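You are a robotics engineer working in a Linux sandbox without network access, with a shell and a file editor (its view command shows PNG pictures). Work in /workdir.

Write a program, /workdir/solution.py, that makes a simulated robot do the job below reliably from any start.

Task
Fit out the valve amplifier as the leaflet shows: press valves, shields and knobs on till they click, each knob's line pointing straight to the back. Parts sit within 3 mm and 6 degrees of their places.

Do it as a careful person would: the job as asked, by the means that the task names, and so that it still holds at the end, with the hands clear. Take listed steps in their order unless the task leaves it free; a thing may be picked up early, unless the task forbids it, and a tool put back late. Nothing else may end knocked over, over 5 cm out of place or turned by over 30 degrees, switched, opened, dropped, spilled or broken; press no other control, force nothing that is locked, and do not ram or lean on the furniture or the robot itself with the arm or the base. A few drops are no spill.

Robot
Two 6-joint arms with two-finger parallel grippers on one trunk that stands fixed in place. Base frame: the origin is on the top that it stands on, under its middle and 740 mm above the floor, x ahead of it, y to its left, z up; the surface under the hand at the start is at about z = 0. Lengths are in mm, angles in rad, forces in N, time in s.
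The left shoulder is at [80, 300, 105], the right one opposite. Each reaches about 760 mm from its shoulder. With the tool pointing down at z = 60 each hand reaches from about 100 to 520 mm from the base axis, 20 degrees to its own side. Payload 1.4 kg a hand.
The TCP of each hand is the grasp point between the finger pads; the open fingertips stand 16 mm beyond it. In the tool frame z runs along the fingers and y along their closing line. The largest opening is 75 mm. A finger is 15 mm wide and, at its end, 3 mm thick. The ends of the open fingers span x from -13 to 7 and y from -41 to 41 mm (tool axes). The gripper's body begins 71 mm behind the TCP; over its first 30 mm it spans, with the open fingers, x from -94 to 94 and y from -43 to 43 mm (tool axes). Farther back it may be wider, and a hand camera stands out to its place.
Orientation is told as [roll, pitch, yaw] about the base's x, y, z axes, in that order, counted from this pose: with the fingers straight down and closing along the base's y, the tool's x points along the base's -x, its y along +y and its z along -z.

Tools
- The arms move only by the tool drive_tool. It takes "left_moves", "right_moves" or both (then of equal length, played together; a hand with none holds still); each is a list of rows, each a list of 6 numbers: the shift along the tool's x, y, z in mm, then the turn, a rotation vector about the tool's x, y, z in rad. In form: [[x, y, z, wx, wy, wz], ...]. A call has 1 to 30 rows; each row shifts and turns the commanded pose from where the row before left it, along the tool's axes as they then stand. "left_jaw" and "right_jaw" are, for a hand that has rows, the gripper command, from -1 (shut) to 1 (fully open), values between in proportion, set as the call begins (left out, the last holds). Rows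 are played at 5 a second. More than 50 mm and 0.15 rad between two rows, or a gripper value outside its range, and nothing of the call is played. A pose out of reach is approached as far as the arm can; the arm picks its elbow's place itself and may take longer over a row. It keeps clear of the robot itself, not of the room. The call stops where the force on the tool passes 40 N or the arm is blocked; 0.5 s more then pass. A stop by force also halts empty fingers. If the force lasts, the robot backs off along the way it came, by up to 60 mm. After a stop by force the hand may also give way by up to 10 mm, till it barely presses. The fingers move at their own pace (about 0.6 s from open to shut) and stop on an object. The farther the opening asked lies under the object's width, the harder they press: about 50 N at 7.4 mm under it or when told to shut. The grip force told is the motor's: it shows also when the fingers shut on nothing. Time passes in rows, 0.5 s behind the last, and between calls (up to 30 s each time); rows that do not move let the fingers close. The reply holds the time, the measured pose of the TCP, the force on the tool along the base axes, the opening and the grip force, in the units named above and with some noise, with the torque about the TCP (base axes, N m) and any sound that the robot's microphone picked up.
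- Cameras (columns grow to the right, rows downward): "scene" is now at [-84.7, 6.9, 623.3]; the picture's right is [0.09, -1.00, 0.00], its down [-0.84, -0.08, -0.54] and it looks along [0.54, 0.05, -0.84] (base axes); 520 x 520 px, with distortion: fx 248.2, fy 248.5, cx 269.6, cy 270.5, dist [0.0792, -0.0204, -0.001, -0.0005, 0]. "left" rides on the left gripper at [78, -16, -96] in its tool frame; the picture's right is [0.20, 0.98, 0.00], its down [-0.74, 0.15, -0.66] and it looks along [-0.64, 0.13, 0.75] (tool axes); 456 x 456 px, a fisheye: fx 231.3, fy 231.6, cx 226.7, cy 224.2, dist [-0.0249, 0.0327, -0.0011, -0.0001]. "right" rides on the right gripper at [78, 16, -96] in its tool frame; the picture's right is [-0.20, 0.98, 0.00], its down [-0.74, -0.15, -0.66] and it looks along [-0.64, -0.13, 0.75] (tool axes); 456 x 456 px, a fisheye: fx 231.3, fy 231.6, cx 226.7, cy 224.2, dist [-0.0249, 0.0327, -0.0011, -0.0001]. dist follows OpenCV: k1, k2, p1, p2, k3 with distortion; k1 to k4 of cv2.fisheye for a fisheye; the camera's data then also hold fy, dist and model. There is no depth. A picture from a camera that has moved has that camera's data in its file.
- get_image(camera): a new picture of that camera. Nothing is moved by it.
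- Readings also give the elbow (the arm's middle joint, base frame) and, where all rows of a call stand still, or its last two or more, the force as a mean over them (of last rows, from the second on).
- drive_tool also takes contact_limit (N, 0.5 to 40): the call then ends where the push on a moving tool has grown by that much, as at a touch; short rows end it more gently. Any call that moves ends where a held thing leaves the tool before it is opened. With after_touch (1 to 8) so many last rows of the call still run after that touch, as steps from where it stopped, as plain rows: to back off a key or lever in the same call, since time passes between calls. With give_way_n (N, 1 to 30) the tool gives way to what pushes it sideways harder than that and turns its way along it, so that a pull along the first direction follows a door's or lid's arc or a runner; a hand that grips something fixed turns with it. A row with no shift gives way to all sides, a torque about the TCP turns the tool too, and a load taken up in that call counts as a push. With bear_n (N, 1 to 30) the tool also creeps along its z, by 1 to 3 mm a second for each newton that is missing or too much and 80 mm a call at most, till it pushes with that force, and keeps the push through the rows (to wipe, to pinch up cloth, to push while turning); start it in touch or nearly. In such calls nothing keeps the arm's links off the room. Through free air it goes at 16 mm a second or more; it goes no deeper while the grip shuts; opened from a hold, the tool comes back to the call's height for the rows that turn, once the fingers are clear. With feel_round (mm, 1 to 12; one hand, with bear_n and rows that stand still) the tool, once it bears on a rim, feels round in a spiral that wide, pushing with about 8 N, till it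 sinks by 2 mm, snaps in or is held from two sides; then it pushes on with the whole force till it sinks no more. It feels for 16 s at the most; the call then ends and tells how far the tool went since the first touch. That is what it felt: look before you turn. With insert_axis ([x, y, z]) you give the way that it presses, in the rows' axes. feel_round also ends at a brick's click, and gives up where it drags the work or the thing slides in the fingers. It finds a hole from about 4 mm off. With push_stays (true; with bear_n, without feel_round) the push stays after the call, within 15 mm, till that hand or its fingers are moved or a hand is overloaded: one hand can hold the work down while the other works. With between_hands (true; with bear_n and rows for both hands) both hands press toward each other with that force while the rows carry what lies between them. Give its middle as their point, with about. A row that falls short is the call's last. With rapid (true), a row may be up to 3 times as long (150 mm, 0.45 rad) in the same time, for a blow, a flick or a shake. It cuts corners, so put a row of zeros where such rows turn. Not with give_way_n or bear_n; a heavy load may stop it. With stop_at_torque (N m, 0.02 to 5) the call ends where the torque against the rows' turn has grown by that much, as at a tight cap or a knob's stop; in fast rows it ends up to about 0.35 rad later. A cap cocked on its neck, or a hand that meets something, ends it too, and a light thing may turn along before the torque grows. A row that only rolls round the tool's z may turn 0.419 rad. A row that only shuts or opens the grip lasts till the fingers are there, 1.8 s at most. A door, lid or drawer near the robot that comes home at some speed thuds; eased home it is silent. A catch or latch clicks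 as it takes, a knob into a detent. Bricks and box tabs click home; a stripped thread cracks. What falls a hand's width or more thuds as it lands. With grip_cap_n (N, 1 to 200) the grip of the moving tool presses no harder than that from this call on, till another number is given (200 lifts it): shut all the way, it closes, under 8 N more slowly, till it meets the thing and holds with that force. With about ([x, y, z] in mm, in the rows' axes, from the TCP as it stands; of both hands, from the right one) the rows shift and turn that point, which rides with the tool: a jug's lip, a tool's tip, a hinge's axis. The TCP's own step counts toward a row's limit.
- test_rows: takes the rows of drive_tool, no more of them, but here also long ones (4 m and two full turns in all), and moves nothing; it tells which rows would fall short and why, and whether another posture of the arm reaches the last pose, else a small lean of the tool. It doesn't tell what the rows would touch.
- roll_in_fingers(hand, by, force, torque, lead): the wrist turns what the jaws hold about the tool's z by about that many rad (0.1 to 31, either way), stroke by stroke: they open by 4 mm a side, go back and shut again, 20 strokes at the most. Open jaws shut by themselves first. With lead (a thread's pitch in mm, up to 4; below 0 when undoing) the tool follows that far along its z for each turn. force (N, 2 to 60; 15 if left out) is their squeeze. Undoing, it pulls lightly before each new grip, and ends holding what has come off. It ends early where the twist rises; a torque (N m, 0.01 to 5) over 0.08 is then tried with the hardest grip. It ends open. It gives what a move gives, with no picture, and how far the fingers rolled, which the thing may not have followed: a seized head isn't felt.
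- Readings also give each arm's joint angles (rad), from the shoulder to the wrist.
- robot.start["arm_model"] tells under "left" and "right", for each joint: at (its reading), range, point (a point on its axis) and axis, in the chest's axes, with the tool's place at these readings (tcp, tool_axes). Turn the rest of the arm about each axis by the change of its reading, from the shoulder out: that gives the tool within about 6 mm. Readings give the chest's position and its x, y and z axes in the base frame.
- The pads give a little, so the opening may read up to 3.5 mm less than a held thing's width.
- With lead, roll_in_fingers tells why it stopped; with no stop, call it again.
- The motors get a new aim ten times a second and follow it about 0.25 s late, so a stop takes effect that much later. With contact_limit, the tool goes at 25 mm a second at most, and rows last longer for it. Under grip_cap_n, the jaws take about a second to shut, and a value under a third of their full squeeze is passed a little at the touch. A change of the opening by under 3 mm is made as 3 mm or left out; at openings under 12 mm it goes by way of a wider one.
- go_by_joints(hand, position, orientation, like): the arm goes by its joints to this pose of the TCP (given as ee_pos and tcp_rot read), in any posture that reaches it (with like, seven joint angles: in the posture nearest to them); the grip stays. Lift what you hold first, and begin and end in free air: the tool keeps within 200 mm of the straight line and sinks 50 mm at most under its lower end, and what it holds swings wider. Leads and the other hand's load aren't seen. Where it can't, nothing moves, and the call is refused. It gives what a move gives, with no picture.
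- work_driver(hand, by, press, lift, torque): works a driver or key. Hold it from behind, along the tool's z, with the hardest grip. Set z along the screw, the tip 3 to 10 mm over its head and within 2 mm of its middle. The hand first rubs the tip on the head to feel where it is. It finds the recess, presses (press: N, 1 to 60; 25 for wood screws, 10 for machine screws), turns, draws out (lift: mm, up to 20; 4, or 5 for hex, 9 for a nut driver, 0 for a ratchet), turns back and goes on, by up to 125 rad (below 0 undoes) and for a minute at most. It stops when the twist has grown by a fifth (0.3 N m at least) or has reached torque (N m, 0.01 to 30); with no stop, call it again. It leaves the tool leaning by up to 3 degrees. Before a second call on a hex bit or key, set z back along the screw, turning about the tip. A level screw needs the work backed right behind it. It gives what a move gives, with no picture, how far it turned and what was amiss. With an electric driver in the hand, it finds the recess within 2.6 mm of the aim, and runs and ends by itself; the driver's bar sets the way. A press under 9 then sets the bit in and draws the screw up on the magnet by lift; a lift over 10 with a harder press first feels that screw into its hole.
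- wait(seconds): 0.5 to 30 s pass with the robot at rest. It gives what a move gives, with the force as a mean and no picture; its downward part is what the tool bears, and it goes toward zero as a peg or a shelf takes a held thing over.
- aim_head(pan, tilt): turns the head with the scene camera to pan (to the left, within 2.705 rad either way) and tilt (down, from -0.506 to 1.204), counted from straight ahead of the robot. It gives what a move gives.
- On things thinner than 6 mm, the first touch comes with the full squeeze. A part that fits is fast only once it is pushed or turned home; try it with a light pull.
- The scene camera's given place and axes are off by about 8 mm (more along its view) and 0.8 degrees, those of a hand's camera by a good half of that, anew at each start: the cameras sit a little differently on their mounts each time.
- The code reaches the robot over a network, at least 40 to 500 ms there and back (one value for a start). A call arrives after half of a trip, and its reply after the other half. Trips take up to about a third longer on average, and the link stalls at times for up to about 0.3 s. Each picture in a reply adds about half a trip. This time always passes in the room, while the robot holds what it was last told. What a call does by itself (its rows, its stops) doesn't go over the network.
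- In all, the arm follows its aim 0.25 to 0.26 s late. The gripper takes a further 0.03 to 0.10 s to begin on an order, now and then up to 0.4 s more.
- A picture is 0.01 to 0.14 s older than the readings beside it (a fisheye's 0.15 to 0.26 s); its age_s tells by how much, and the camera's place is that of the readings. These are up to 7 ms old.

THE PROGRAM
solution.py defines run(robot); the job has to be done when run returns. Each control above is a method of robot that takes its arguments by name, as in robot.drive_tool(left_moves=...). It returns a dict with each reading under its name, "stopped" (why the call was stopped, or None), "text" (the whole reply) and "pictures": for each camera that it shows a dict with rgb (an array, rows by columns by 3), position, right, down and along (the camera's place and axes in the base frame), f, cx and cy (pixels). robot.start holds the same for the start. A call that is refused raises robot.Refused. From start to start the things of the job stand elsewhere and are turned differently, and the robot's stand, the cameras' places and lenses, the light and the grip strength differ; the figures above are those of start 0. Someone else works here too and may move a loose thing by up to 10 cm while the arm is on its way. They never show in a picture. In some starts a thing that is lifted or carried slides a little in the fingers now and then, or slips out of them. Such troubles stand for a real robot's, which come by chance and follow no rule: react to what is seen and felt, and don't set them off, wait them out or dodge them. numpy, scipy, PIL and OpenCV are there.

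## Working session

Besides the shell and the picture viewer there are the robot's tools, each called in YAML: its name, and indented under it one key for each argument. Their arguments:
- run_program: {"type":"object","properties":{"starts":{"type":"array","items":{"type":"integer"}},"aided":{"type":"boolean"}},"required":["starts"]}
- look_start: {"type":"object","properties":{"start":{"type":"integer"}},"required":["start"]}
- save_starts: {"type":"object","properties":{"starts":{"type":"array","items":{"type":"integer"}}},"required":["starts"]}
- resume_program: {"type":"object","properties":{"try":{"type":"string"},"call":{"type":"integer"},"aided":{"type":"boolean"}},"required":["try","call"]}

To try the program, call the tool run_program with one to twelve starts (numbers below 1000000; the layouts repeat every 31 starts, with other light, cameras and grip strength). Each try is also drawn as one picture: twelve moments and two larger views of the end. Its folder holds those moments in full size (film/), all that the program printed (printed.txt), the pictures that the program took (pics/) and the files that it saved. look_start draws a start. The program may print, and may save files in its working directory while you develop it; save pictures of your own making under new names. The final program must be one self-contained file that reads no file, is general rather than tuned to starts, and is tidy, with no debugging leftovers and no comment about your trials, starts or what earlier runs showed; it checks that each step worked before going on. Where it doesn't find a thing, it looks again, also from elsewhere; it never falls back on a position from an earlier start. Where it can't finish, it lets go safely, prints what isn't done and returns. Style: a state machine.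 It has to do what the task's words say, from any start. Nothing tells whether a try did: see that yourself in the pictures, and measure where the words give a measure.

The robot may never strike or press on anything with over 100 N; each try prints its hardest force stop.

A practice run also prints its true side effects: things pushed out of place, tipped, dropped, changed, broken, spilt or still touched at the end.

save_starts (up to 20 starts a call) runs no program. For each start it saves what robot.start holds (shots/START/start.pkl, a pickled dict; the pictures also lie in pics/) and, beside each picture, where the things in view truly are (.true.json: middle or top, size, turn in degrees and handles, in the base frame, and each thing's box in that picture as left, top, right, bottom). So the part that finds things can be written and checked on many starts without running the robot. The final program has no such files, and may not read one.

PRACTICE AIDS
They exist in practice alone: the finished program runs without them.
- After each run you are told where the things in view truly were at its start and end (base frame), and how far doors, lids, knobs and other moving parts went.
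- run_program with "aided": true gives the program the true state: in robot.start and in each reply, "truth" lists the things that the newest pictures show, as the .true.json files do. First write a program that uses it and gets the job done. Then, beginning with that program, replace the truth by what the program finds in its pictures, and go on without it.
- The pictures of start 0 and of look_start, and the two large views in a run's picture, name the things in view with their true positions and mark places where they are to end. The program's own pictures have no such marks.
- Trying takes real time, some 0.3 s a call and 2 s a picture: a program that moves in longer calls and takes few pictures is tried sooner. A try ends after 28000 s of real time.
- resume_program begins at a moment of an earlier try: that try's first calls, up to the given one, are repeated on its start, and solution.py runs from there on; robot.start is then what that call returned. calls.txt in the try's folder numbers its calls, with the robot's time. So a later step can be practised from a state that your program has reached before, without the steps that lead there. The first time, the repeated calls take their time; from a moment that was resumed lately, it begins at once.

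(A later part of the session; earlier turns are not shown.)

```bash
cd /workdir; cat src/d_arm.py src/e_parts.py
```

```text
# ---------------------------------------------------------------- the arms

class Setback(Exception):
    """A step did not work; the state machine looks again and tries anew."""


class NoWay(Setback):
    """An arm can't get somewhere; it has touched nothing."""


class Arm:
    """One arm: its readings, its command, and moves that make up for the friction in its joints."""
    STIFFNESS = np.array([80, 80, 80, 10, 10, 10.0])
    MOST_LEAD = 0.26

    def __init__(self, robot, name, world):
        self.robot, self.name, self.side = robot, name, SIDE[name]
        self.root = pose(p=[60, 300 * self.side, 0])
        self.cal = Calibration(self.side, inv(world) @ self.root)
        self.rest = solve_joints(pose(tool_axes(0.9 * self.side, 0.6), turn(2, 0.9 * self.side) @ [260, 0, 250]))
        self.slack, self.q = np.zeros(6), self.joints_in(robot.start)
        self.command, self.correction, self.clicked, self.popped = self.q, np.eye(4), False, False
        self.note(robot.start)

    def joints_in(self, reply):
        R = Rotation.from_euler('xyz', reply[self.name + '_tcp_rot']).as_matrix() @ DOWN
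        return solve_joints(inv(self.root) @ pose(R, reply[self.name + '_ee_pos']))

    def pass_through(self, q):
        self.slack, self.q = (self.slack + (q - self.q) / Calibration.MEAN[12:18]).clip(-1, 1), q

    def note(self, reply):
        self.reply = reply
        self.pass_through(self.joints_in(reply))
        self.opening = reply[self.name + '_width']
        self.clicked |= 'snap' in reply['text'] or 'click' in reply['text']
        self.popped |= 'heard: pop' in reply['text']

    @property
    def T(self):
        return self.correction @ self.cal.frames(self.q, self.slack)[6]

    def readings_for(self, T, slack=0.0):
        return self.cal.readings_for(inv(self.correction) @ T, slack)

    @staticmethod
    def friction(q):
        """How far each joint stays behind its command when it moves up, and when it moves down."""
        torque = gravity_torque(links(q))
        width = [6, 5, 1, 12, 9, 11.5] + np.abs(torque) * [0, 1.8, 3.1, 6, 12, 0]
        return 1e-3 * (np.array([width, -width]) - torque * [0, 0.3, 0.5, 1, 7, 0])

    def look(self, pushing=False):
        """A picture of the hand's camera. Where the print shows, it gives the camera's pose, and a free arm learns from it."""
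        picture = self.robot.get_image(camera=self.name)['pictures'][self.name]
        T, slope = self.cal.camera(self.q, self.slack)
        view, spread = View(picture, T), slope @ self.cal.covariance @ slope.T + self.cal.NOISE * (40 if pushing else 1)
        for doubt in (1, 10):
            tracked, view.patches, information = track_print(view, doubt * spread)
            if view.patches >= 5:
                view.T = tracked
                break
        if view.patches >= 8 and not pushing:
            self.cal.learn(self.q, self.slack, tracked, information)
        if view.patches >= 5 and not pushing:
            self.correction = tracked @ inv(self.cal.camera(self.q, self.slack)[0])
        view.arm, view.tool = self, view.T @ inv(self.cal.mount)
        view.hand = placed_cluster(view.tool, hand_spheres(self.side, self.opening))
        view.doubt = 0.35 if view.patches >= 8 else 0.7 if view.patches >= 5 else 3.0 if pushing else 1.4
        return view

    def rows(self, commands):
        """Rows that lead through joint commands, in whole tenths of a mm and mrad, and the command that they end at."""
        aim, rows = links(self.command)[6], []
        for goal in links(np.reshape(commands, (-1, 6)))[:, 6]:
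            step = inv(aim) @ goal
            shift, spin = step[:3, 3].round(1), rotvec(step[:3, :3]).round(3)
            rows.append([*map(float, shift), *map(float, spin)])
            aim = aim @ pose(rot(spin), shift)
        return rows, solve_joints(aim)

    def play(self, commands, still=0, opening=None, **options):
        """Plays joint commands as rows, then some rows that stand still."""
        if opening is not None:
            options[self.name + '_jaw'] = float(np.clip(opening / 37.5 - 1, -1, 1))
        while True:
            batch, commands = commands[:28], commands[28:]
            rows, last = self.rows(batch)
            reply = self.robot.drive_tool(**options, **{self.name + '_moves': rows + [[0.0] * 6] * still * (not commands)})
            stopped = reply['stopped'] or 'out of reach' in reply['text'] and 'out of reach'
            if len(batch) > 3 and not stopped:
                self.pass_through(self.joints_in(reply) + batch[-4] - batch[-1])
            self.note(reply)
            self.command = self.q if stopped else last
            if stopped:
                raise (Setback if reply['stopped'] else NoWay)(f'the {self.name} arm was stopped: {stopped}')
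            if not commands:
                return

    def commands_along(self, way, pace):
        """Commands at most pace mm apart that take the joints along a way, each leading by its friction."""
        way, steps = [self.q, *way[1:]], []
        for a, b in zip(way, way[1:]):
            turning = norm((b - a)[[0, 4, 5]]) + abs((b - a)[1:4].sum())
            count = int(max(travel(b - a) / pace, turning / 0.09)) + 1
            steps += list(np.linspace(a, b, count + 1)[1:])
        lead, commands = self.command - self.q, []
        for a, b in zip([self.q] + steps, steps):
            lead = lead + (np.where(b > a, *self.friction(b)) - lead) * np.minimum(np.abs(b - a) / 0.003, 1) ** 2
            commands.append(b + lead)
        return self.within_limits(commands)

    def within_limits(self, commands):
        """The commands, kept inside the joints' ranges and split into steps that a row can take."""
        commands, steps = list(np.clip(commands, JOINT_LOW + 0.02, JOINT_HIGH - 0.02)), []
        for a, b, row in zip([self.command] + commands, commands, np.array(self.rows(commands)[0])):
            steps += list(np.linspace(a, b, int(max(norm(row[:3]) / 45, norm(row[3:]) / 0.135)) + 2)[1:])
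        return steps

    def can_follow(self, way):
        commands = self.commands_along(way, 30)
        picked = commands[::-1][::len(commands) // 30 + 1][::-1]
        return 'short' not in self.robot.test_rows(**{self.name + '_moves': self.rows(picked)[0]})['text']

    def follow(self, way, pace=30, **options):
        commands = self.commands_along(way, pace)
        if travel(way[-1] - self.q) > 150:
            self.correction = np.eye(4)
        self.play(commands, 2, **options)
        if len(commands) > 2 and travel(way[-1] - way[-2]) > 20:
            self.recall_command(commands[-1] - commands[-2])

    def glide(self, way, **options):
        """Follows a way through free air, at whose end the command can't be farther off than the friction holds it."""
        for _ in range(3):
            self.follow(way, **options)
            up, down = self.friction(self.q)
            self.command = self.q + (self.command - self.q).clip(down - 0.004, up + 0.004)
            if travel(way[-1] - self.q) < 9:
                return
            way = [self.q, way[-1]]

    def line(self, T, start=None):
        """Joint angles along the straight line of the tool to T."""
        start = self.T if start is None else start
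        shift, spin = T[:3, 3] - start[:3, 3], rotvec(T[:3, :3] @ start[:3, :3].T)
        fractions = np.linspace(0, 1, int(max(norm(shift) / 8, norm(spin) / 0.06)) + 2)
        poses = np.array([pose(rot(f * spin) @ start[:3, :3], start[:3, 3] + f * shift) for f in fractions])
        q = self.readings_for(poses)
        if joint_margin(q).min() < -0.15:
            raise NoWay(f'the {self.name} arm does not reach that far')
        return list(self.readings_for(poses, np.sign(q[-1] - q[-2])))

    def settle(self, T, within):
        """Straight moves till the tool is that near to T; it must get at least half as near."""
        for attempt in range(3):
            gap = inv(self.T) @ T
            miss = norm(gap[:3, 3]) + 40 * norm(rotvec(gap[:3, :3]))
            if miss < within * (1 + attempt / 2):
                return
            self.follow(self.line(T), pace=5)
        if norm((self.T - T)[:3, 3]) > 2 * within:
            raise Setback(f'the {self.name} hand does not get to its place')

    def lead_to_move(self, direction):
        """The lead at which joints move in a direction; for direction 0, the middle of their friction."""
        up, down = self.friction(self.q)
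        return (up + down) / 2 + direction * (up - down) / 2

    def recall_command(self, step):
        """Rows only tell steps, so the reckoned command drifts; joints that have just moved show where it truly is."""
        miss = self.command - self.q - self.lead_to_move(np.sign(step))
        self.command = self.command - 0.35 * miss.clip(-0.02, 0.02) * (np.abs(step) > 0.006)

    def slope(self, point):
        return jacobian(self.cal.frames(self.q), apply(self.T, point))[:3]

    def wrist_step(self, point, goal):
        """Turns of the shoulder and the wrist that bring a point of the tool to the goal, and the wrist's share in mm."""
        slope, step = self.slope(point), np.zeros(6)
        step[[1, 3, 4]] = np.linalg.solve(slope[:, [1, 3, 4]], goal - apply(self.T, point))
        return step, (step * norm(slope.T))[3:5]

    def aim(self, point, goal, within=0.4, tries=10):
        """Turns the wrist till the shoulder alone would lower the point onto the goal; gives the miss that is left."""
        extra = np.zeros(6)
        for attempt in range(tries + 1):
            step, miss = self.wrist_step(point, goal)
            if np.abs(miss).max() < within or attempt == tries:
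                return norm(miss)
            step[1], step[3:5] = 0, step[3:5] * (np.abs(miss) > 0.8 * within)
            before, direction = self.q, np.sign(step)
            self.step_to(self.q + step + self.lead_to_move(direction) + extra * (direction * extra > 0))
            short = step - (self.q - before)
            extra = np.where(direction * short > 0, extra * (direction * extra > 0) + short, 0)
            self.recall_command(self.q - before)

    def step_to(self, command, rows=1):
        self.play(self.within_limits(list(np.linspace(self.command, command, rows + 1)[1:])), still=2)

    def raised(self, T, point, rise):
        """The tool's pose from which the shoulder alone lowers a point of it by rise, to end at T."""
        q = self.readings_for(T)
        q[1] += rise / jacobian(self.cal.frames(q), apply(T, point))[2, 1]
        return self.correction @ self.cal.frames(q)[6]

    def push(self, T, point, force):
        """Pushes down with a point of the tool, which keeps its height and otherwise takes the pose T."""
        q = self.readings_for(moved(T, (apply(self.T, point) - apply(T, point))[2] * EZ), self.slack)
        self.step_to(q + self.lead_to_move(0) + self.push_lead(q, apply(self.T, point), force), 3)

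    def push_till_click(self, T, point, forces):
        with suppress(Setback):
            for force in forces:
                if not self.clicked:
                    self.push(T, point, force)

    def relax(self):
        self.step_to(self.q + self.lead_to_move(0), 4)

    def sink(self, point, height):
        """Takes a point of the tool to a height by the shoulder alone; all other joints rest in their friction."""
        step = np.eye(6)[1] * (height - apply(self.T, point)[2]) / self.slope(point)[2, 1]
        self.step_to(self.q + self.lead_to_move(np.sign(step)))
        self.step_to(self.command + step, int(abs(height - apply(self.T, point)[2]) / 2.5) + 1)

    def push_lead(self, q, point, force):
        """The lead that makes the joints at q push straight down with a force, at a point of the world."""
        frames = self.cal.frames(q)
        return -force * jacobian(frames, np.asarray(point))[..., 2, :] / 1000 * (1 / self.STIFFNESS + self.cal.values[6:12])

    def push_limit(self, q, point):
        """The hardest push that the joints at q can lead by."""
        lead = self.push_lead(q, point, 1.0)
        spare = np.where(lead > 0, JOINT_HIGH - q, q - JOINT_LOW) - 0.04
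        return (spare.clip(0, self.MOST_LEAD) / (np.abs(lead) + 1e-9)).min(-1)

    def grip(self, opening, force=200):
        self.play([], still=1, opening=opening, grip_cap_n=force)

    def solids(self, q=None, opening=None, margin=18.0):
        """The arm as an obstacle."""
        frames = self.cal.frames(self.q if q is None else q)
        groups = [(frames[link], balls) for link, balls in LINK_SPHERES.items()]
        groups.append((frames[6], hand_spheres(self.side, self.opening if opening is None else opening)))
        return [placed_cluster(T, balls, margin) for T, balls in groups]


# ---------------------------------------------------------------- the parts

SPINS = pose(turn(2, np.arange(0, 360, 10) * DEG))


class Grip:
    """Grasps of one width, as poses of the tool in a part's frame, with what they cost and whether they suit a seat."""

    def __init__(self, width, force, grasps, costs, fitting):
        self.width, self.force, self.grasps, self.costs, self.fitting = width, force, SPINS @ grasps[:, None], costs, fitting


def grip_across(width, heights):
    height, tilt, depth = (g.ravel() for g in np.meshgrid(heights, np.arange(-180, 180, 7.5) * DEG, (0, 6, 11)))
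    return Grip(width, 50, pose(tool_axes(0, tilt), height[:, None] * EZ) @ pose(p=3 * EX - depth[:, None] * EZ),
                0.15 * depth + 0.08 * np.abs(height - heights[0]) + 3 * np.square(tilt - 0.1).clip(max=1),
                (height - (16 - depth) * np.cos(tilt) - 7.5 * np.abs(np.sin(tilt)) > 5.4) & (np.abs(tilt) < 68 * DEG))


def grip_by_ends(length):
    side, depth = (g.ravel() for g in np.meshgrid((-1, 1), (5, 8, 11)))
    return Grip(length, 12, pose(turn(0, side * np.pi / 2), length / 2 * EZ) @ pose(p=2 * EX - depth[:, None] * EZ),
                0.15 * depth, side == 0)


class Kind:
    """A kind of part. Its frame sits in its foot, with z along its axis and, on a knob, x along its line.

    width is what the fingers meet at the given heights. Above its seat, the foot is carried at lift and lands on a
    rim at entry; if it has found its way in, the trial push takes it below sunk. A push of snap takes it home, and after
    one of least it stands well enough to be let go and taken again."""

    def __init__(self, name, length, radius, width, heights, levels, pushes):
        self.name, self.length, self.radius = name, length, radius
        (self.lift, self.entry, self.sunk), (self.trial, self.least, self.snap) = levels, pushes
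        self.across, self.by_ends = grip_across(width, heights), grip_by_ends(length) if length < 68 else None


RECTIFIER = Kind('rectifier', 89, 19, 37, (52, 58), (22, 11, 10), (12, 15, 26))
POWER = Kind('power valve', 85, 16, 29.5, (56, 48, 66), (22, 11, 10), (12, 15, 26))
PREAMP = Kind('preamp valve', 58, 10.5, 21, (36, 28, 44, 20), (18, 7.5, 6.5), (17, 20, 20))
SHIELD = Kind('shield', 62, 14, 28, (44, 32, 53, 18), (66, 6, 3.5), (9, 0, 25))
KNOB = Kind('knob', 18, 13.5, 21, (11.5, 13.5, 15.5), (24, 13, 11), (0, 22, 22))
KINDS = [RECTIFIER, POWER, PREAMP, SHIELD, KNOB]


class Part:
    def __init__(self, kind, T, tries=0):
        self.kind, self.T, self.tries = kind, T, tries

    @property
    def axis(self):
        return self.T[:3, 2]

    @property
    def ends(self):
        return apply(self.T, [[0, 0, 0], [0, 0, self.kind.length]])

    @property
    def centre(self):
        return self.ends.mean(0)

    @property
    def tilt(self):
        return np.arccos(np.clip(self.T[2, 2], -1, 1))

    def placed(self, centre, axis):
        R = swing(self.axis, axis) @ self.T[:3, :3]
        return Part(self.kind, pose(R, centre - self.kind.length / 2 * axis))

    def changed(self, change):
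        return Part(self.kind, change @ self.T)

    def spun(self, angle):
        return Part(self.kind, self.T @ pose(turn(2, angle)))

    def flipped(self):
        return Part(self.kind, self.T @ pose(turn(0, np.pi), self.kind.length * EZ))

    def stands_at(self, seat):
        return self.kind is seat.kind and self.tilt < 15 * DEG and norm((self.ends[0] - seat.ends[0])[:2]) < 6

    def solid(self):
        return Rod(*self.ends, self.kind.radius)

    def blocks(self, seat):
        return self.solid().distance(seat.balls()[:, :3]).min() < seat.kind.radius

    def balls(self):
        r, length = self.kind.radius, self.kind.length
        return np.column_stack([apply(self.T, np.outer(np.linspace(0.6 * r, length - 0.6 * r, 5), EZ)), [r] * 5])


def seats(kind, places, height):
    return [Part(kind, pose(p=[x, y, DECK + height])) for x, y, _ in places]


# The leaflet's steps; within each, the seats that are farthest from the parts come first.
STEPS = [seats(RECTIFIER, LARGE_SOCKETS[:1], 0.5), seats(POWER, LARGE_SOCKETS[:0:-1], 0.5),
         seats(PREAMP, SMALL_SOCKETS[::-1], 0), seats(SHIELD, SMALL_SOCKETS, 1), seats(KNOB, SHAFTS, 2)]
SEATS = [seat for step in STEPS for seat in step]
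```

```bash
cd /workdir; cat src/f_sight.py src/f_table.py
```

```text
# ---------------------------------------------------------------- seeing parts
# A small convolutional network looks at cuts of a picture, scaled to PIXEL mm. It answers to parts that stand about
# upright in the cut: each cell of 4 by 4 pixels tells which kind of part it lies on, where that part's foot and top
# are, and how unsure it is of these four numbers.

PIXEL = 0.8
DILATIONS = ((1, 1), (2, 2), (4, 1), (1, 2), (2, 1), (1, 1))
BLOCK = [(432, 48), (48, 48)]
LAYERS = [(108, 24), (96, 48), *BLOCK, (192, 48), *BLOCK * 7, (48, 14)]


def neighbours(x, step=(1, 1)):
    (height, width, _), (down, across) = x.shape, step
    x = np.pad(x, ((down, down), (across, across), (0, 0)))
    return np.concatenate([x[i * down:, j * across:][:height, :width] for i in range(3) for j in range(3)], -1)


def halved(x):
    return np.concatenate([x[i::2, j::2] for i in (0, 1) for j in (0, 1)], -1)


def network(x, weights):
    layers = iter(weights)

    def dense(x):
        matrix = next(layers)
        return (x.reshape(-1, x.shape[-1]) @ matrix[1:] + matrix[0]).reshape(*x.shape[:2], -1)

    def residual(x, step=(1, 1)):
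        return x + dense(np.maximum(dense(neighbours(x, step)), 0))

    fine = residual(dense(halved(np.maximum(dense(neighbours(halved(x))), 0))))
    coarse = dense(halved(np.maximum(fine, 0)))
    for step in DILATIONS:
        coarse = residual(coarse, step)
    return dense(np.maximum(residual(fine + coarse.repeat(2, 0).repeat(2, 1)), 0))


def cell_grid(shape, step, pad=0):
    rows, columns = ((np.arange(-pad, size // step + pad) + 0.5) * step - size / 2 for size in shape)
    return PIXEL * np.stack(np.meshgrid(columns, rows), -1)


Find = namedtuple('Find', 'share kind view rays')


class Cut:
    """What the network makes of a view round a target. Places in a cut are in mm, on a plane through the target."""

    def __init__(self, view, target, up, shape, mirrors=(1,)):
        along = unit(target - view.eye)
        right = unit(np.cross(along, up))
        self.view, self.target, self.axes = view, target, np.column_stack([right, np.cross(along, right), along])
        pixels = view.project(self.points(cell_grid(shape, 8, 1))).astype(np.float32)
        pixels = cv2.resize(pixels, None, fx=8, fy=8)[8:-8, 8:-8]
        image = np.log(cv2.remap(view.rgb, pixels, None, cv2.INTER_LINEAR) + np.float32(10)) - view.level
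        y = np.concatenate([network(image[:, ::m], WEIGHTS)[:, ::m] * np.where(np.isin(range(14), (6, 8)), m, 1)
                            for m in mirrors]).reshape(-1, 14)
        odds = np.exp(y[:, :6] - y[:, :6].max(1, keepdims=True))
        odds = (odds / odds.sum(1, keepdims=True))[:, 1:]
        kept, cells = odds.sum(1) > 0.1, np.tile(cell_grid(shape, 4).reshape(-1, 1, 2), (len(mirrors), 1, 1))
        self.odds = odds[kept] / len(mirrors)
        self.votes = cells[kept] + 8 * PIXEL * y[kept, 6:10].reshape(-1, 2, 2)
        self.variances = np.square(PIXEL * np.exp(y[kept, 10:].clip(-2, 4))).reshape(-1, 2, 2)

    def points(self, places):
        return self.target + places @ self.axes[:, :2].T

    def places(self, points):
        seen = (points - self.view.eye) @ self.axes
        return seen[..., :2] / seen[..., 2:] * norm(self.target - self.view.eye)

    def gather(self, kind, ends):
        """Where the cells that vote for about these ends put them, the variances, and how much of the part shows."""
        for reach in (11, 6, 3):
            miss = (np.square(self.votes - ends) / (reach ** 2 + 4 * self.variances)).sum((1, 2))
            share = self.odds[:, KINDS.index(kind)] * np.exp(-miss / 2)
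            weights = share[:, None, None] / self.variances
            total = weights.sum(0) + 1e-4
            ends = ends + (weights * (self.votes - ends)).sum(0) / total
        radius = 0.85 * kind.radius
        area = radius * (np.pi * radius + 2 * norm(ends[1] - ends[0]) * max(1 - 1.2 * kind.radius / kind.length, 0.5))
        return ends, 12 / total + 0.04, min(share.sum() * (4 * PIXEL) ** 2 / area, 1.0)

    def finds(self):
        """All that looks like a part."""
        for kind, odds in zip(KINDS, self.odds.T):
            votes, sureness = self.votes[odds > 0.4], 1 / self.variances[odds > 0.4].sum((1, 2))
            while len(votes) > 10:
                first = votes[sureness.argmax()]
                ends, _, share = self.gather(kind, first)
                if share > 0.3:
                    yield Find(share, kind, self.view, unit(self.points(ends) - self.view.eye))
                others = np.minimum(*(norm((votes - e).mean(1)) for e in (first, ends))) > kind.radius
                votes, sureness = votes[others], sureness[others]


class Sighting:
    """Where a view shows the ends of a part that is expected about there."""

    def __init__(self, view, part):
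        self.cut = Cut(view, part.centre, part.axis, (144, 80), (1, -1))
        self.ends, variances, self.share = self.cut.gather(part.kind, self.cut.places(part.ends))
        covariance = np.diag(variances.ravel() / min(2 * self.share + 1e-3, 1) ** 2) + view.doubt ** 2 * np.tile(np.eye(2), (2, 2))
        self.whiten = np.linalg.inv(np.linalg.cholesky(covariance))

    def misfit(self, ends):
        return self.whiten @ (self.cut.places(ends) - self.ends).ravel()


def shows(view, point, farthest=380):
    return 50 < norm(point - view.eye) < farthest and view.inside(view.project(point), 8)


def best_fit(misfit, x):
    return least_squares(lambda x: np.concatenate([x, *misfit(x)]), x, loss='soft_l1', f_scale=2, ftol=1e-3).x


def refined(part, views, spread, rounds=3):
    """The part as the views show it, free to turn and shift by about spread; and each view's support."""
    frame, x, spread = pose(p=part.centre), np.zeros(6), np.multiply(spread, [DEG] * 3 + [1] * 3)
    local, views, support = part.changed(inv(frame)), [view for view in views if shows(view, part.centre)], np.zeros(0)
    for _ in range(rounds if views else 0):
        sightings, before = [Sighting(view, part) for view in views], part

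        def misfit(x):
            ends = apply(nudged(frame, x * spread), local.ends)
            return [sighting.misfit(ends) for sighting in sightings]

        x = best_fit(misfit, x)
        part = local.changed(nudged(frame, x * spread))
        support = np.array([sighting.share for sighting in sightings]) / (1 + (norm(np.array(misfit(x))) / 6) ** 2)
        if norm(part.ends - before.ends).max() < 1:
            break
    return part, support


def line_angle(view, knob):
    """How far a knob's line is turned from the knob's x, and how much this reading is worth."""
    grey = view.rgb.mean(2, dtype=np.float32)

    def strips(angle, centre, along, across):
        axes = knob.T[:3, :3] @ turn(2, angle)[..., None, None, :, :]
        points = centre + axes[..., 0] * along[:, None, None] + axes[..., 1] * across[:, None]
        return sample(grey, view.project(points), cv2.INTER_CUBIC).clip(0) + 6

    angles, across = np.arange(-180, 180, 5) * DEG, np.arange(-3.5, 3.6, 0.5)
    seen = np.log(strips(angles, knob.ends[1], np.arange(2.5, 8.6, 0.75), across))
    darkness = (np.minimum(seen[..., :-8], seen[..., 8:]) - (seen[..., 3:-5] + 2 * seen[..., 4:-4] + seen[..., 5:-3]) / 4).mean(1)
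    k, j = np.unravel_index(darkness.argmax(), darkness.shape)
    angle, centre = angles[k], knob.ends[1] + knob.spun(angles[k]).T[:3, 1] * across[j + 4]
    along, across = np.arange(0, 11, 0.25), np.linspace(-2.3, 2.3, 21)
    for _ in range(5):
        seen = strips(angle, centre, along, across)
        flanks = seen[:, [0, -1]]
        ink = (1 - seen / np.linspace(*flanks.T, len(across)).T) * np.exp(-np.square(across / 0.9) / 2)
        usual = max(np.median(ink[10:35].sum(1)), 0.1)
        clean = (ink.sum(1) > 0.6 * usual) & (np.abs(np.log(flanks / np.median(flanks[10:35], 0))).max(1) < 0.3)
        weights = np.sqrt(np.convolve(np.convolve(clean, np.ones(5), 'same') > 4, np.ones(3), 'same') + 1e-6)
        slope, shift = np.polyfit(along, (1.5 * ink @ across / usual).clip(-1, 1), 1, w=weights)
        centre, angle = centre + knob.spun(angle).T[:3, 1] * shift, angle + slope
    facing = unit(view.eye - knob.ends[1]) @ knob.axis
    return wrap(angle), facing ** 4 * (facing > 0.35 and darkness.max() > 0.25 and clean.sum() > 14)


def with_line(knob, views):
    """A knob with its x along the line that most of the views show, and how much their readings are worth."""
    angles, worth = np.array([(0.0, 1e-3)] + [line_angle(view, knob) for view in views if shows(view, knob.centre, 260)]).T
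    apart = wrap(angles - angles[:, None])
    weights = worth * (np.abs(apart) < 6 * DEG)
    k = weights.sum(1).argmax()
    return knob.spun(angles[k] + np.average(apart[k], weights=weights[k])), weights[k].sum()


class Hold:
    """How a part sits in the fingers, in the tool's frame: a guess, improved by all that was seen since it last slid.

    The watcher's views also tell how far the hand is from where it is taken to be; aimed is the part with that added."""

    def __init__(self, part):
        self.part = self.aimed = part
        self.loosen(2, 1.3)

    def loosen(self, angle, shift):
        """Takes the present estimate as the guess, good to so many degrees and mm."""
        part, askew = self.part, self.part.kind.length / 40 * DEG
        self.guess = part.placed(part.centre * [1, 0, 1], unit(part.axis * [1, abs(part.axis[1]) > 4 * DEG, 1]))
        self.spread, self.own, self.outside = np.array([askew, angle * DEG, askew, shift, 0.7, shift]), [], {}

    def see(self, own, outside=None, post=0):
        """Takes in a view of the hand's own camera, and one from a post of the watcher."""
        doubt, outside, own = own.doubt, outside and outside.within(own.tool), own.within(own.tool)
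        own.doubt = 0.3
        for attempt in range(3):
            before, latest = self.part, Sighting(own, self.part)
            if not attempt and latest.share < 0.4 and self.finds_turned(own, latest.share):
                continue
            if self.own and latest.share > 0.3 and norm(self.own[-1].misfit(latest.cut.points(latest.ends))) > 4.5:
                self.loosen(6, 2.5)
            if outside and shows(outside, self.part.centre):
                self.outside[post] = Sighting(outside, self.aimed)
            self.fit(self.own[-2:] + [latest], doubt)
            if norm(self.part.ends - before.ends).max() < 1:
                break
        self.own.append(latest)
        if self.part.kind is KNOB:
            angle, worth = line_angle(own, self.part)
            angle *= (worth > 0) * (1 if abs(angle) > 10 * DEG else 0.3 * np.sqrt(worth))
            self.guess, self.part, self.aimed = (part.spun(angle) for part in (self.guess, self.part, self.aimed))

    def finds_turned(self, own, share):
        """Tries the part turned in the fingers, and end for end."""
        ways = [self.part.changed(pose(turn(1, angle * DEG))) for angle in (-50, -25, 25, 50)] + [self.part.flipped()]
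        shares = [Sighting(own, way).share for way in ways]
        if max(shares) > share + 0.3:
            self.part = self.aimed = ways[np.argmax(shares)]
            self.loosen(12, 4)
        return max(shares) > share + 0.3

    def fit(self, own, doubt):
        def misfit(x):
            ends = apply(nudged(np.eye(4), x[:6] * self.spread), self.guess.ends)
            return [sighting.misfit(ends) / np.sqrt(len(own)) for sighting in own] + \
                [sighting.misfit(ends + doubt * x[6:]) for sighting in self.outside.values()]

        x = best_fit(misfit, np.zeros(9))
        self.part = self.guess.changed(nudged(np.eye(4), x[:6] * self.spread))
        self.aimed = self.part.changed(pose(p=doubt * x[6:]))


# ---------------------------------------------------------------- what is on the table

BOARD, BOARD_HALF = 9.0, np.array([80, 95])
COLLARS = [(np.array([x, y, BOARD]), radius) for x, radius in ((42, 15), (-28, 11)) for y in (-62, 0, 62)]
TILES = level_grid((-165, -440), (165, 440), 110, 0.0).reshape(-1, 3)
# Where parts that haven't been found yet may be.
UNSEEN = [block([-200, -480, 0], [200, 450, 64]), block([-85, 195, 0], [85, 395, 100]), block([-97, -171, 0], [96, 171, 95])]


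def locate_board(views, side):
    """The pose of the wooden board on one side of the amplifier, or None."""
    def outline(x, y):
        outside = np.maximum(np.abs(x) - BOARD_HALF[0], np.abs(y) - BOARD_HALF[1])
        return np.sign(-outside) * (np.abs(outside) < 10)

    grid, total, weights = level_grid((-150, 295 * side - 160), (150, 295 * side + 160), 2.0, BOARD), 0, 1e-9
    for view in views:
        pixels = view.project(grid)
        r, g, b = np.moveaxis(np.log(sample(view.rgb, pixels) + np.float32(4)), -1, 0)
        weight = view.inside(pixels) * (g > view.level - 0.6) * (r - g < 0.65) * unit(view.eye - grid)[..., 2] ** 8
        total, weights = total + weight * (r - g), weights + weight
    score, T = best_outline(total / weights, grid, outline, BOARD_HALF + 26, np.arange(-12, 12.1, 1))
    return T if score > 0.15 else None


def crossings(kind, finds):
    """Parts of a kind where the finds of two views cross, those that most views agree on first."""
    shares, _, views, rays = zip(*[find for find in finds if find.kind is kind])
    eyes, rays = np.array([view.eye for view in views])[:, None], np.array(rays)
    i, j = np.nonzero(np.triu(norm(eyes - eyes[:, 0]) > 30))
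    normal = np.cross(rays[i], rays[j])
    p, q = (eyes[a] + rays[a] * ((np.cross(eyes[j] - eyes[i], rays[b]) * normal).sum(-1) / (norm(normal) ** 2 + 1e-9))[..., None]
            for a, b in ((i, j), (j, i)))
    ends = (p + q) / 2
    ends = ends[(norm(p - q).max(1) < 7) & (np.abs(norm(ends[:, 1] - ends[:, 0]) - kind.length) < 5 + 0.15 * kind.length)
                & (ends[..., 2].min(1) > -12) & (ends[..., 2].min(1) < DECK + 60)]
    agreement = np.reshape([norm(np.cross(pair - eyes, rays)).max(1) < 6 for pair in ends], (-1, len(rays))) * shares
    votes = sum(agreement[:, [other is view for other in views]].max(1) for view in set(views))
    return [Part(kind, np.eye(4)).placed((foot + top) / 2, unit(top - foot)) for foot, top in ends[np.argsort(-votes)]]


class Table:
    """What is known of the things round the amplifier."""

    def __init__(self, world):
        self.fixed = AMPLIFIER + LEADS + [LEAFLET, Rod(*apply(inv(world), [[-15, 0, 0], [-85, 0, 620]]), 70)]
        self.boards, self.loose, self.fitted, self.mistaken = {}, [], [], []

    def things(self, but=None):
        collars = [Rod(*apply(self.boards[1], [at, at + 12 * EZ]), radius) for at, radius in COLLARS if 1 in self.boards]
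        return self.fixed + collars + [part.solid() for part in self.loose + self.fitted if part is not but]

    def solids(self, but=None):
        return self.things(but) + [Box(T @ pose(p=BOARD / 2 * EZ), [*BOARD_HALF, BOARD / 2]) for T in self.boards.values()]

    def ground(self, point):
        if (np.abs(point[:2]) < [96, 171]).all():
            return DECK
        return BOARD * any((np.abs(apply(inv(T), point)[:2]) < BOARD_HALF).all() for T in self.boards.values())

    def has_room_for(self, place, things):
        """Whether a place is on one level, and well clear of the things."""
        ends, radius = place.ends, place.kind.radius
        rim = (ends[:, None] + (radius + 14) * SPINS[::9, :3, 0]).reshape(-1, 3)
        return (np.abs(ends[:, :2]) < [190, 385]).all() and gaps(ends * [1, 1, 0] + 50 * EZ, 0, things, 60).min() > 36 and \
            all(thing.distance(ends).min() > radius + 20 for thing in things) and len(set(map(self.ground, rim))) == 1

    def lacking(self, *kinds):
        return sum(seat.kind in kinds for seat in SEATS) - sum(part.kind in kinds for part in self.loose + self.fitted)

    def plain_views(self, part, views):
        """Those of the views that should show a part well."""
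        solids = [solid for solid in self.solids(part) if solid.distance(part.centre) > 0]
        return [view for view in views if shows(view, part.centre, 270) and view.inside(view.project(part.ends), 20).all() and
                unhidden(view.eye, part.balls()[1::2, :3], solids + [view.hand]).all()]

    def settled(self, part, views):
        """The part as the views show it, and their support; one that is nearly upright or level rests just so."""
        part, support = refined(part, views, (25, 25, 25, 10, 10, 10), 4)
        kind, floor = part.kind, self.ground(part.centre)
        if part.tilt < (13 if kind is KNOB else 7) * DEG:
            axis, height = EZ, floor + kind.length / 2
        elif abs(part.axis[2]) < 0.08 and kind is not KNOB:
            axis, height = unit(part.axis * [1, 1, 0]), floor + kind.radius
        else:
            return part, support
        if floor < DECK and abs(part.centre[2] - height) < 6:
            return refined(part.placed([*part.centre[:2], height], axis), views, (0.05, 0.05, 10, 5, 5, 0.05), 1)
        return part, support

    def any_way_up(self, part, views):
        """Like settled, but a part that isn't upright is also tried end for end, and a knob upright.

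        Also tells by how much support the best way beats any that is unlike it."""
        ways = [self.settled(part, views)]
        part = ways[0][0]
        if part.tilt > 40 * DEG:
            ways.append(self.settled(part.flipped(), views))
        if part.kind is KNOB and part.tilt > 1 * DEG:
            ways.append(self.settled(part.placed(part.centre, EZ), views))
        part, support = max(ways, key=lambda way: way[1].sum())
        return part, support, support.sum() - max([0] + [s.sum() for other, s in ways if other.axis @ part.axis < 0.7])

    def finds_in(self, view):
        """What looks like a part in a view, each thing once."""
        finds, kept = [], []
        for target in [tile + (self.ground(tile) + 25) * EZ for tile in TILES]:
            if shows(view, target, 310):
                for up in frame_along(unit(target - view.eye), EZ) @ turn(2, np.arange(0, 360, 40) * DEG) @ EX:
                    finds += Cut(view, target, up, (192, 192)).finds()
        for find in sorted(finds, key=lambda find: -find.share):
            if all(norm(find.rays - other.rays).max() > 0.03 for other in kept if other.kind is find.kind):
                kept.append(find)
        return kept[:40]

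    def find_parts(self, finds, views, lenient=False):
        """Adds those of the parts that are still lacking which several of the views agree on."""
        found = []
        for kind in [kind for kind in KINDS if self.lacking(kind) and any(find.kind is kind for find in finds)]:
            known = self.loose + self.fitted + ([] if lenient else self.mistaken)
            tried = [part.centre for part in known if part.kind is kind]
            enough = len(tried) + self.lacking(kind) + 3
            for guess in crossings(kind, finds):
                if len(tried) < enough and all(norm(guess.centre - centre) > 1.2 * kind.radius for centre in tried):
                    tried.append(guess.centre)
                    near = sorted((v for v in views if shows(v, guess.centre)), key=lambda v: norm(v.eye - guess.centre))[:6]
                    part, support, _ = self.any_way_up(guess, near)
                    if np.sort(support)[:-1].sum() > (0.3 if lenient else 0.6) and -5 < part.centre[2] - self.ground(part.centre) < 65:
                        found.append((support.sum() / (len(support) + 3), part))
        for _, part in sorted(found, key=lambda pair: -pair[0]):
            if self.lacking(part.kind) and all(other.solid().distance(part.centre) > 3 for other in self.loose + self.fitted
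                                               if (other.kind, part.kind) != (PREAMP, SHIELD)):
                self.loose.append(part)
```

```bash
cd /workdir; cat src/g_plan.py; cat dev/spy.py; cat dev/t_hold.py
```

```text
# ---------------------------------------------------------------- planning

BACK_OFF = 48.0
HARDEST_PUSH = 34.0
COST_OF_REGRASP = 9.0


def backed(T, distance=BACK_OFF):
    return T @ pose(p=-distance * EZ)


def room_at(space, tool, lift):
    """For tool poses (n, 4, 4): about the least room in mm, up to 9, while the hand comes, goes and lifts."""
    least, left = np.full(len(tool), 9.0), np.arange(len(tool))
    for T in (tool, backed(tool), moved(tool, lift * EZ), backed(tool, 20), moved(tool, lift / 2 * EZ)):
        if len(left):
            q = space.arm.readings_for(T[left])
            hand, room = space.gaps(q)
            hand = (hand + 3 * (space.hand[:, 3] < 3.2)).min(1)
            least[left] = np.min([least[left], 100 * (joint_margin(q) - 0.04), hand, room], 0)
            left = left[least[left] > 0]
    return least


class Plan:
    """An arm takes a part with a grasp (the tool in the part's frame) to a goal, its seat or a resting place."""

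    def __init__(self, planner, cost, arm, grasp, goal, goal_grasp):
        self.part, self.grip, self.opening = planner.part, planner.grip, planner.opening
        self.cost, self.arm, self.grasp = cost, arm, grasp
        self.goal, self.goal_tool, self.seat = goal, goal.T @ goal_grasp, goal if goal in SEATS else None


class Costs:
    """What it costs an arm to hold a part at a place, for lack of room and, at a seat, of strength; by grasp and spin.

    The values take the room for granted until a grasp has been checked."""

    def __init__(self, space, place, grasps, least_push):
        self.space, self.place, self.grasps, self.checked = space, place, grasps, np.zeros(len(grasps), bool)
        arm, kind, tool = space.arm, place.kind, place.T @ grasps
        bulk = space.hand[space.hand[:, 3] > 12]
        able = (tool[..., 2, 2] < 0) & ((tool[..., 2, :3] @ bulk[:, :3].T - bulk[:, 3]).min(-1) + tool[..., 2, 3] > 0)
        q = solve_joints(inv(arm.cal.base) @ tool[able])
        costs = np.where(joint_margin(q) > 0, 1.4, np.inf)
        if place in SEATS:
            q, foot = arm.readings_for(tool[able][costs < np.inf]), place.ends[0]
            limit, leads = arm.push_limit(q, foot), np.abs(arm.push_lead(q, foot, kind.snap)[:, 3:]).clip(max=0.25)
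            costs[costs < np.inf] += np.where(limit < least_push, np.inf, COST_OF_REGRASP * (limit < kind.snap + 2)) \
                + 8 * leads.sum(1) + 10 * (0.3 - joint_margin(q)).clip(0)
        self.values = np.full(able.shape, np.inf, np.float32)
        self.values[able] = costs

    def check(self, rows):
        new = np.zeros_like(self.checked)
        new[rows] = ~self.checked[rows]
        new, self.checked = new[:, None] & (self.values < np.inf), self.checked | new
        room = room_at(self.space, self.place.T @ self.grasps[new], self.place.kind.lift if self.place in SEATS else 24)
        self.values[new] += np.where(room > 0, 14 / (room.clip(0) + 1) - 1.4, np.inf)


class Planner:
    """Plans for one part, taken with a grip whose fingers are that far open; each arm has a list of obstacles."""

    def __init__(self, table, obstacles, part, grip, opening, rng):
        self.table, self.part, self.kind, self.grip, self.opening, self.rng = table, part, part.kind, grip, opening, rng
        self.spaces, self.known = {arm: Space(arm, solids, opening) for arm, solids in obstacles.items()}, {}
        self.liking = grip.costs[:, None] + rng.uniform(0, 2 * max(part.tries - 2, 0), grip.grasps.shape[:2])

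    def costs(self, arm, place):
        if (arm, place) not in self.known:
            least = self.kind.snap if self.part.stands_at(place) else self.kind.least + 1
            self.known[arm, place] = Costs(self.spaces[arm], place, self.grip.grasps, least)
        return self.known[arm, place]

    def leg(self, arm, part, goal, checked=True):
        """The best plan with one grasp at both places. The spin is kept for a knob's seat and for a part that is there."""
        start, end = self.costs(arm, part), self.costs(arm, goal)
        keyed = goal in SEATS and (self.kind is KNOB or part.stands_at(goal))
        fixed = self.liking + np.where(self.grip.fitting | (goal not in SEATS), 0, np.inf)[:, None]
        while True:
            total = fixed + start.values + (end.values if keyed else end.values.min(1, keepdims=True))
            best = total.min(1).argsort()[:12]
            grasp, spin = best[0], total[best[0]].argmin()
            if not checked or total[grasp, spin] == np.inf or start.checked[grasp] and end.checked[grasp]:
                grasps, cost = self.grip.grasps[grasp], total[grasp, spin] + norm(part.centre - arm.cal.base[:3, 3]) / 100
                return Plan(self, cost, arm, grasps[spin], goal, grasps[spin if keyed else end.values[grasp].argmin()])
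            start.check(best)
            end.check(best[(start.values[best] < np.inf).any(1)])

    def direct(self, seats, part, checked=True):
        """The best plan to one of the seats, of which the first are preferred."""
        plans = [(self.leg(arm, part, seat, checked), k) for k, seat in enumerate(seats) for arm in self.spaces]
        return min(plans, key=lambda pair: pair[0].cost + 2 * pair[1])[0]

    def resting_places(self, arm):
        """Free places within easy reach, with the part upright if it can stand, else lying."""
        kind, rng, things = self.kind, self.rng, self.table.things(self.part)
        tilts = [90] if kind not in (SHIELD, KNOB) else [0, 0, 0, 90] if kind is SHIELD else [0, 0, 30, 30, 90]
        for _ in range(3000):
            spot = arm.cal.base[:3, 3] * [1, 1, 0] + turn(2, rng.uniform(-1.1, 1.1)) @ [rng.uniform(220, 420), 0, 0]
            tilt = rng.choice(tilts) * DEG
            height = self.table.ground(spot) + kind.radius * np.sin(tilt)
            place = Part(kind, pose(turn(2, rng.uniform(-np.pi, np.pi)) @ turn(1, tilt), spot + height * EZ))
            if height < DECK and self.table.has_room_for(place, things):
                yield place

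    def by_way_of_rest(self, then, seats, count):
        """The first leg of the best way over a resting place, with the cost of the whole; the planner then plans the second."""
        def way(arm, place, checked):
            first = self.leg(arm, self.part, place, checked)
            if first.cost < np.inf:
                first.cost += min(then.direct(seats, place, checked).cost, 60 + 10 * place.tilt + norm(place.centre) / 50) - 4
            for planner in (self, then):
                planner.known = {key: costs for key, costs in planner.known.items() if key[1] is not place}
            return first

        for arm in self.spaces:
            self.costs(arm, self.part).check(slice(None))
        arms = [arm for arm in self.spaces if (self.costs(arm, self.part).values < np.inf).any()]
        hopes = [way(arm, place, False) for arm in arms for place in islice(self.resting_places(arm), count)]
        best = None
        for k, hope in enumerate(sorted(hopes, key=lambda plan: plan.cost)):
            if hope.cost + 2 + 0.4 * k < (best.cost if best else np.inf):
                plan = way(hope.arm, hope.goal, True)
                best = min(plan, best or plan, key=lambda plan: plan.cost)
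        return best

    def onward(self, plan, grasp, goals):
        """The plan anew for the part as it is now held, to the first of the goals that it can be brought to; or None."""
        for goal in goals:
            grasps = (SPINS[:1] if self.kind is KNOB and goal in SEATS else SPINS) @ grasp
            likeness = ((goal.T @ grasps)[:, :3, :3] * plan.goal_tool[:3, :3]).sum((1, 2))
            costs = Costs(self.spaces[plan.arm], goal, grasps[None], self.kind.least - 1)
            costs.check([0])
            costs = costs.values[0] + 6 * np.sqrt((3 - likeness).clip(0))
            if costs.min() < np.inf:
                return Plan(self, costs.min(), plan.arm, grasp, goal, grasps[costs.argmin()])
        return None


def viewpoints(arm, obstacles, target, rng, distance, steepness, avoid=(), count=6000):
    """Joint angles and camera places from which an arm sees a target, ahead of its fingers and unhidden."""
    up = rng.uniform(steepness, 1, count)
    towards = (turn(2, rng.uniform(-np.pi, np.pi, count)) @ np.stack([np.sqrt(1 - up ** 2), 0 * up, up], 1)[..., None])[..., 0]
    eyes = target + towards * rng.uniform(*distance, (count, 1))
    axes = frame_along(-towards, rng.normal(size=(count, 3)))
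    axes = axes @ turn(1, rng.uniform(-0.25, 0.25, count)) @ turn(0, -rng.uniform(0.3, 0.6, count))
    tool = pose(axes, eyes) @ inv(arm.cal.mount)
    kept = np.flatnonzero(joint_margin(solve_joints(inv(arm.cal.base) @ tool)) > 0.12)[:600]
    if not len(kept):
        return np.zeros((0, 6)), np.zeros((0, 3))
    q, eyes = arm.readings_for(tool[kept]), eyes[kept]
    clear = (Space(arm, [*obstacles, *avoid]).clearances(q).min(1) > 22) & unhidden(eyes, target, obstacles)
    return q[clear], eyes[clear]


def ahead(cameras, point):
    """Whether cameras (n, 4, 4) have a point well inside their picture, and clear of their own fingers."""
    local = ((point - cameras[:, :3, 3])[:, None] @ cameras[:, :3, :3])[:, 0]
    across, down = unit(local[:, :2]).T * np.arctan2(norm(local[:, :2]), local[:, 2])
    return (np.maximum(np.abs(across), np.abs(down)) < 0.9) & (np.hypot(across, down) < 1.0) & (down < -0.2)


def watching_posts(arm, solids, taken, around, part, known, rng):
    """Joint angles and directions from which an arm sees a part and the print best, unlike the known directions.

    The arm keeps clear of the solids and of the room that is taken; what stands around may hide the part."""
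    space, foot = Space(arm, [*solids, *taken]), part.ends[0]

    def worth(q):
        free, value = space.clearances(q).min(1) > 22, np.zeros(len(q))
        if free.any():
            cameras = arm.cal.frames(q[free])[:, 6] @ arm.cal.mount
            eyes = cameras[:, :3, 3]
            shown = sum(share * ahead(cameras, point) * unhidden(eyes, point, around, 0.06) for share, point in
                        zip((4, 2, 1, 1), foot + np.outer((0.05, 0.3, 0.6, 0.9), part.ends[1] - foot)))
            lettering = sum(ahead(cameras, point) * unhidden(eyes, point, around)
                            for point in PATCHES[::2, :3] * [1, 1, 0] + (DECK + 3) * EZ)
            towards = unit(eyes - foot)
            novelty = np.min([norm(np.cross(towards, other)) for other in known], 0)
            value[free] = (shown + 0.5) * (lettering.clip(max=8) + 0.1) * novelty / norm(eyes - foot).clip(150) * \
                np.sqrt(norm(towards[:, :2]) * towards[:, 2].clip(0.01, 0.55))
        return value

    q = viewpoints(arm, solids, foot, rng, (200, 360), 0.25, taken, 16000)[0]
    if len(q):
        q = q[np.argsort(-worth(q))[:6]]
        for reach in np.geomspace(0.15, 0.04, 7):
            steps = rng.normal(size=(len(q), 40, 6)) * reach * [0.5, 0.7, 0.7, 1.2, 1, 1.5] * (np.arange(40) > 0)[:, None]
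            values = worth((q[:, None] + steps).reshape(-1, 6)).reshape(len(q), -1)
            q = q + steps[np.arange(len(q)), values.argmax(1)]
        q = q[np.argsort(-values.max(1))]
    return zip(q, unit((arm.cal.frames(q)[:, 6] @ arm.cal.mount)[:, :3, 3] - foot))


import pickle, time, traceback
np.set_printoptions(precision=1, suppress=True, linewidth=200)
_print = print
def print(*a, end='\n'):
    with open('notes.txt', 'a') as f: f.write(' '.join(map(str, a)) + end)
class Enough(Exception): pass
MINUTES, CALLS = 40, 2800
class Spy(Job):
    def __init__(s, robot):
        super().__init__(robot); s.file = open('log.pkl', 'wb'); s.tag = ''; s.last = {}; s.now = 0; s.f = 0; s.calls = 0; s.t0 = time.time(); s.n = 0; s.truths = []
        s.rng = np.random.default_rng(int(abs(robot.start['pictures']['scene']['position'][0]) * 1000))
        get, drive, look, push = robot.get_image, robot.drive_tool, Arm.look, Arm.push
        def get_image(camera): s.calls += 1; s.last = get(camera=camera); return s.last
        def drive_tool(**k):
            s.calls += 1
            if s.calls > CALLS or time.time() - s.t0 > 60 * MINUTES: raise Enough
            r = drive(**k); s.now = r['time_s']; heard = [l[7:] for l in r['text'].split('\n') if l.startswith('heard') and l[7:] != 'snap']
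            if r['stopped'] or 'out of reach' in r['text']:
                a = s.arms['right_moves' in k]
                print(f'\n  !! {s.tag} t={s.now} #{s.n}', a.name, 'q', np.round(a.joints_in(r), 2).tolist(), 'F', r[a.name + '_ft_force'], 'f', round(s.f), '|', ' / '.join(l for l in r['text'].split('\n') if not l.startswith(('left_', 'right_', 'chest', 'head', 'time', 'stops so')) and 'joints allow' not in l)[:200].replace('the commanded pose is now the measured one', ''))
            elif heard: print(f' HEARD({heard[0]} {s.tag} #{s.n})', end='')
            return r
        def look_(a, pushing=False):
            v = look(a, pushing); s.log(v, pushing); return v
        def push_(a, T, p, f):
            s.f = f; push(a, T, p, f)
            if a.clicked: print(f' SNAP {f:.0f}', end='')
        robot.get_image, robot.drive_tool, Arm.look, Arm.push = get_image, drive_tool, look_, push_
        for name in 'start calibrate survey search choose inspect make_plan pick lift carry line_up align press retry release leave put_down review recover'.split():
            def state(name=name, f=getattr(s, name)):
                s.tag = name; r = f(); getattr(s, 'after_' + name, lambda: 0)(); return r
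            state.__name__ = name; setattr(s, name, state)
    def after_start(s):
        w = s.arms[0].root @ inv(s.arms[0].cal.base); s.amp = np.round((w[:3, 3] - [35, 0, 0]) / 50) * 50 + [35, 0, 0]
    def log(s, v, pushing):
        v.truth = [t for t in s.last.get('truth', []) if t['name'] in NAMES]; s.n += 1
        s.truths = v.truth + s.truths[:600]; o = s.other(v.arm)
        pic = dict(s.last['pictures'][v.arm.name]); rgb = pic.pop('rgb')
        jpg = cv2.imencode('.jpg', np.asarray(rgb), [cv2.IMWRITE_JPEG_QUALITY, 95, cv2.IMWRITE_JPEG_SAMPLING_FACTOR, cv2.IMWRITE_JPEG_SAMPLING_FACTOR_444])[1].tobytes()
        pickle.dump(dict(pic=pic, jpg=jpg, T=v.T, tool=v.tool, cam=v.arm.name, tag=s.tag, truth=s.last.get('truth', []), patches=v.patches, amp=s.amp, q=v.arm.q, pushing=pushing, time=s.now, opening=v.arm.opening, spread=getattr(v, 'spread', None),
            others=np.concatenate([np.column_stack([c.points, c.radii * f]) for c, f in zip(o.solids(margin=0), (.8, .8, .8, .8, 1))]).astype('f'), loose=[(KINDS.index(p.kind), p.T) for p in s.table.loose],
            held=(s.held.kind.name, s.held.T, s.plan.arm.name, s.plan.arm.T) if s.held else None), s.file); s.file.flush()
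    def error(s, p, n=40):
        L = [t for t in s.truths[:n] if NAMES[t['name']] is p.kind]
        if not L: return np.zeros(3), '?'
        D = [norm(t['centre'] - s.amp - p.centre) for t in L]; t = L[next(i for i, d in enumerate(D) if d < min(D) + 12)]; d = p.centre - t['centre'] + s.amp
        return d, f"[{d[0]:.1f} {d[1]:.1f} {d[2]:.1f}] t{p.tilt / DEG:.0f}/{t['tilt']}" + (f" y{wrap(np.arctan2(p.T[1, 0], p.T[0, 0]) - (t['yaw'] + 90) * DEG) / DEG:.0f}" if p.kind is KNOB else '')
    def after_survey(s):
        print(f'\nSURVEY t={s.now:.0f} found', len(s.table.loose), 'lacking', [s.table.lacking(k) for k in KINDS], [(p.kind.name, p.centre.round(), s.error(p, 600)[1]) for p in s.table.loose if norm(s.error(p, 600)[0]) > 4], end='')
    def after_search(s): print(f'\nSEARCH t={s.now:.0f} #{s.n} lacking', [s.table.lacking(k) for k in KINDS], end='')
    def after_inspect(s): print(f'\n#{s.n} t{s.now:.0f}', s.part.kind.name[:6], s.part.centre.round().astype(int).tolist(), s.error(s.part)[1], end='')
    def after_make_plan(s):
        p = s.plan; g = p.grasp; print(f' {p.arm.name[0]}{p.cost:.0f}@{np.arctan2(-g[2, 0], -g[2, 2]) / DEG:.0f}', 'seat' if p.seat else f'rest{p.goal.tilt / DEG:.0f}', end='')
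    def after_carry(s): print('' if s.watcher else ' NOWATCH' if s.plan.seat else ' toRest', end='')
    def measure_held(s, *a, **k):
        old = s.held; s.seen = s.measure(*a, **k); d = norm(old.ends - s.held.ends).max()
        if d > 4: print(f' (shift {d:.0f} {s.tag})', end='')
        return s.seen
    def measure(s, *a, **k): return super().measure_held(*a, **k)
    def after_align(s): print(' | al', s.error(s.seen)[1], end='')
    def after_retry(s): print(' RETRY', end='')
    def after_leave(s): print(' LEFT', end='')
    def after_put_down(s): s.plan.arm.look(); print(' PUT', s.error(s.table.loose[-1])[1], end='')
    def after_release(s): print(' =>', s.error(s.plan.seat, 14)[1], end='')
    def after_review(s): print(f'\nREVIEW t={s.now:.0f}', [s.error(p, 60)[1] for p in s.table.fitted if p.kind is KNOB or norm(s.error(p, 60)[0]) > 1.8])
def run(robot):
    s = Spy(robot)
    try: s.run()
    except Enough: print('\nENOUGH fitted', len(s.table.fitted))
    except Exception: print(traceback.format_exc()); _print('CRASH')
    print(f'calls {s.calls} pictures {s.n} minutes {(time.time() - s.t0) / 60:.0f} cpu {time.process_time():.0f}')
# usage: t_hold.py net logs... : replays Hold on logged pictures; V=1 prints each
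import os;os.environ['OPENBLAS_NUM_THREADS']='1'
src=open('dev/labels.py').read();exec(src[:src.index('def track_axis')])
if os.environ.get('X'): exec(open(os.environ['X']).read())
R=[];V=os.environ.get('V')
for f in sys.argv[2:]:
    L=read_log(f)
    for s in holds(L):
        k=s['kind'];h=Hold(Part(k,s['T0']));eye=np.zeros(3);post=0;n=0
        for o in s['obs'][:int(os.environ.get('N',14))]:
            if not o['idx']: continue
            e=L[o['idx'][0]];own=view_of(e);w=next((L[i] for i in o['idx'] if L[i]['cam']!=e['cam']),None);out=w and view_of(w)
            if w and norm(out.eye-eye)>20: post+=1;eye=out.eye
            if e['pushing']: h.loosen(3,1.2)
            h.see(own,out,post);p=h.aimed.changed(own.tool)
            if 'a' in o:
                true=Part(k,np.eye(4)).placed(o['c'] if o['s']>.8 else apply(o['tool'],o['m']).clip(o['c']-.5,o['c']+.5),o['tool'][:3,:3]@o['a'])
                r=[KINDS.index(k),bool(w),e['pushing'],o['sd'],norm((p.centre-true.centre)[:2]),abs(p.centre-true.centre)[2],abs(p.tilt/DEG-o['t']['tilt']),norm((p.ends[0]-true.ends[0])[:2]),e['patches'],e['tag']=='align'];R.append(r)
                if V: print(os.path.basename(f)[:-4],o['idx'],k.name[:6],e['tag'],e['patches'],w and w['patches'],'c',(p.centre-true.centre).round(1),'foot',(p.ends[0]-true.ends[0]).round(1),f"t{p.tilt/DEG:.1f}/{o['t']['tilt']} sd {o['sd']:.1f} share {h.own[-1].share:.2f}",[round(x.share,2) for x in h.outside.values()])
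R=np.array(R,float)
for i,k in enumerate(KINDS):
    r=R[(R[:,0]==i)&(R[:,9]>0)]
    if len(r): print(k.name[:6],len(r),'centre xy',np.percentile(r[:,4],[50,90]),'z',np.percentile(r[:,5],[50,90]),'tilt',np.percentile(r[:,6],[50,90]),'foot',(r[:,3]<1.6).sum(),np.percentile(np.r_[r[r[:,3]<1.6,7],0],[50,90]))
```

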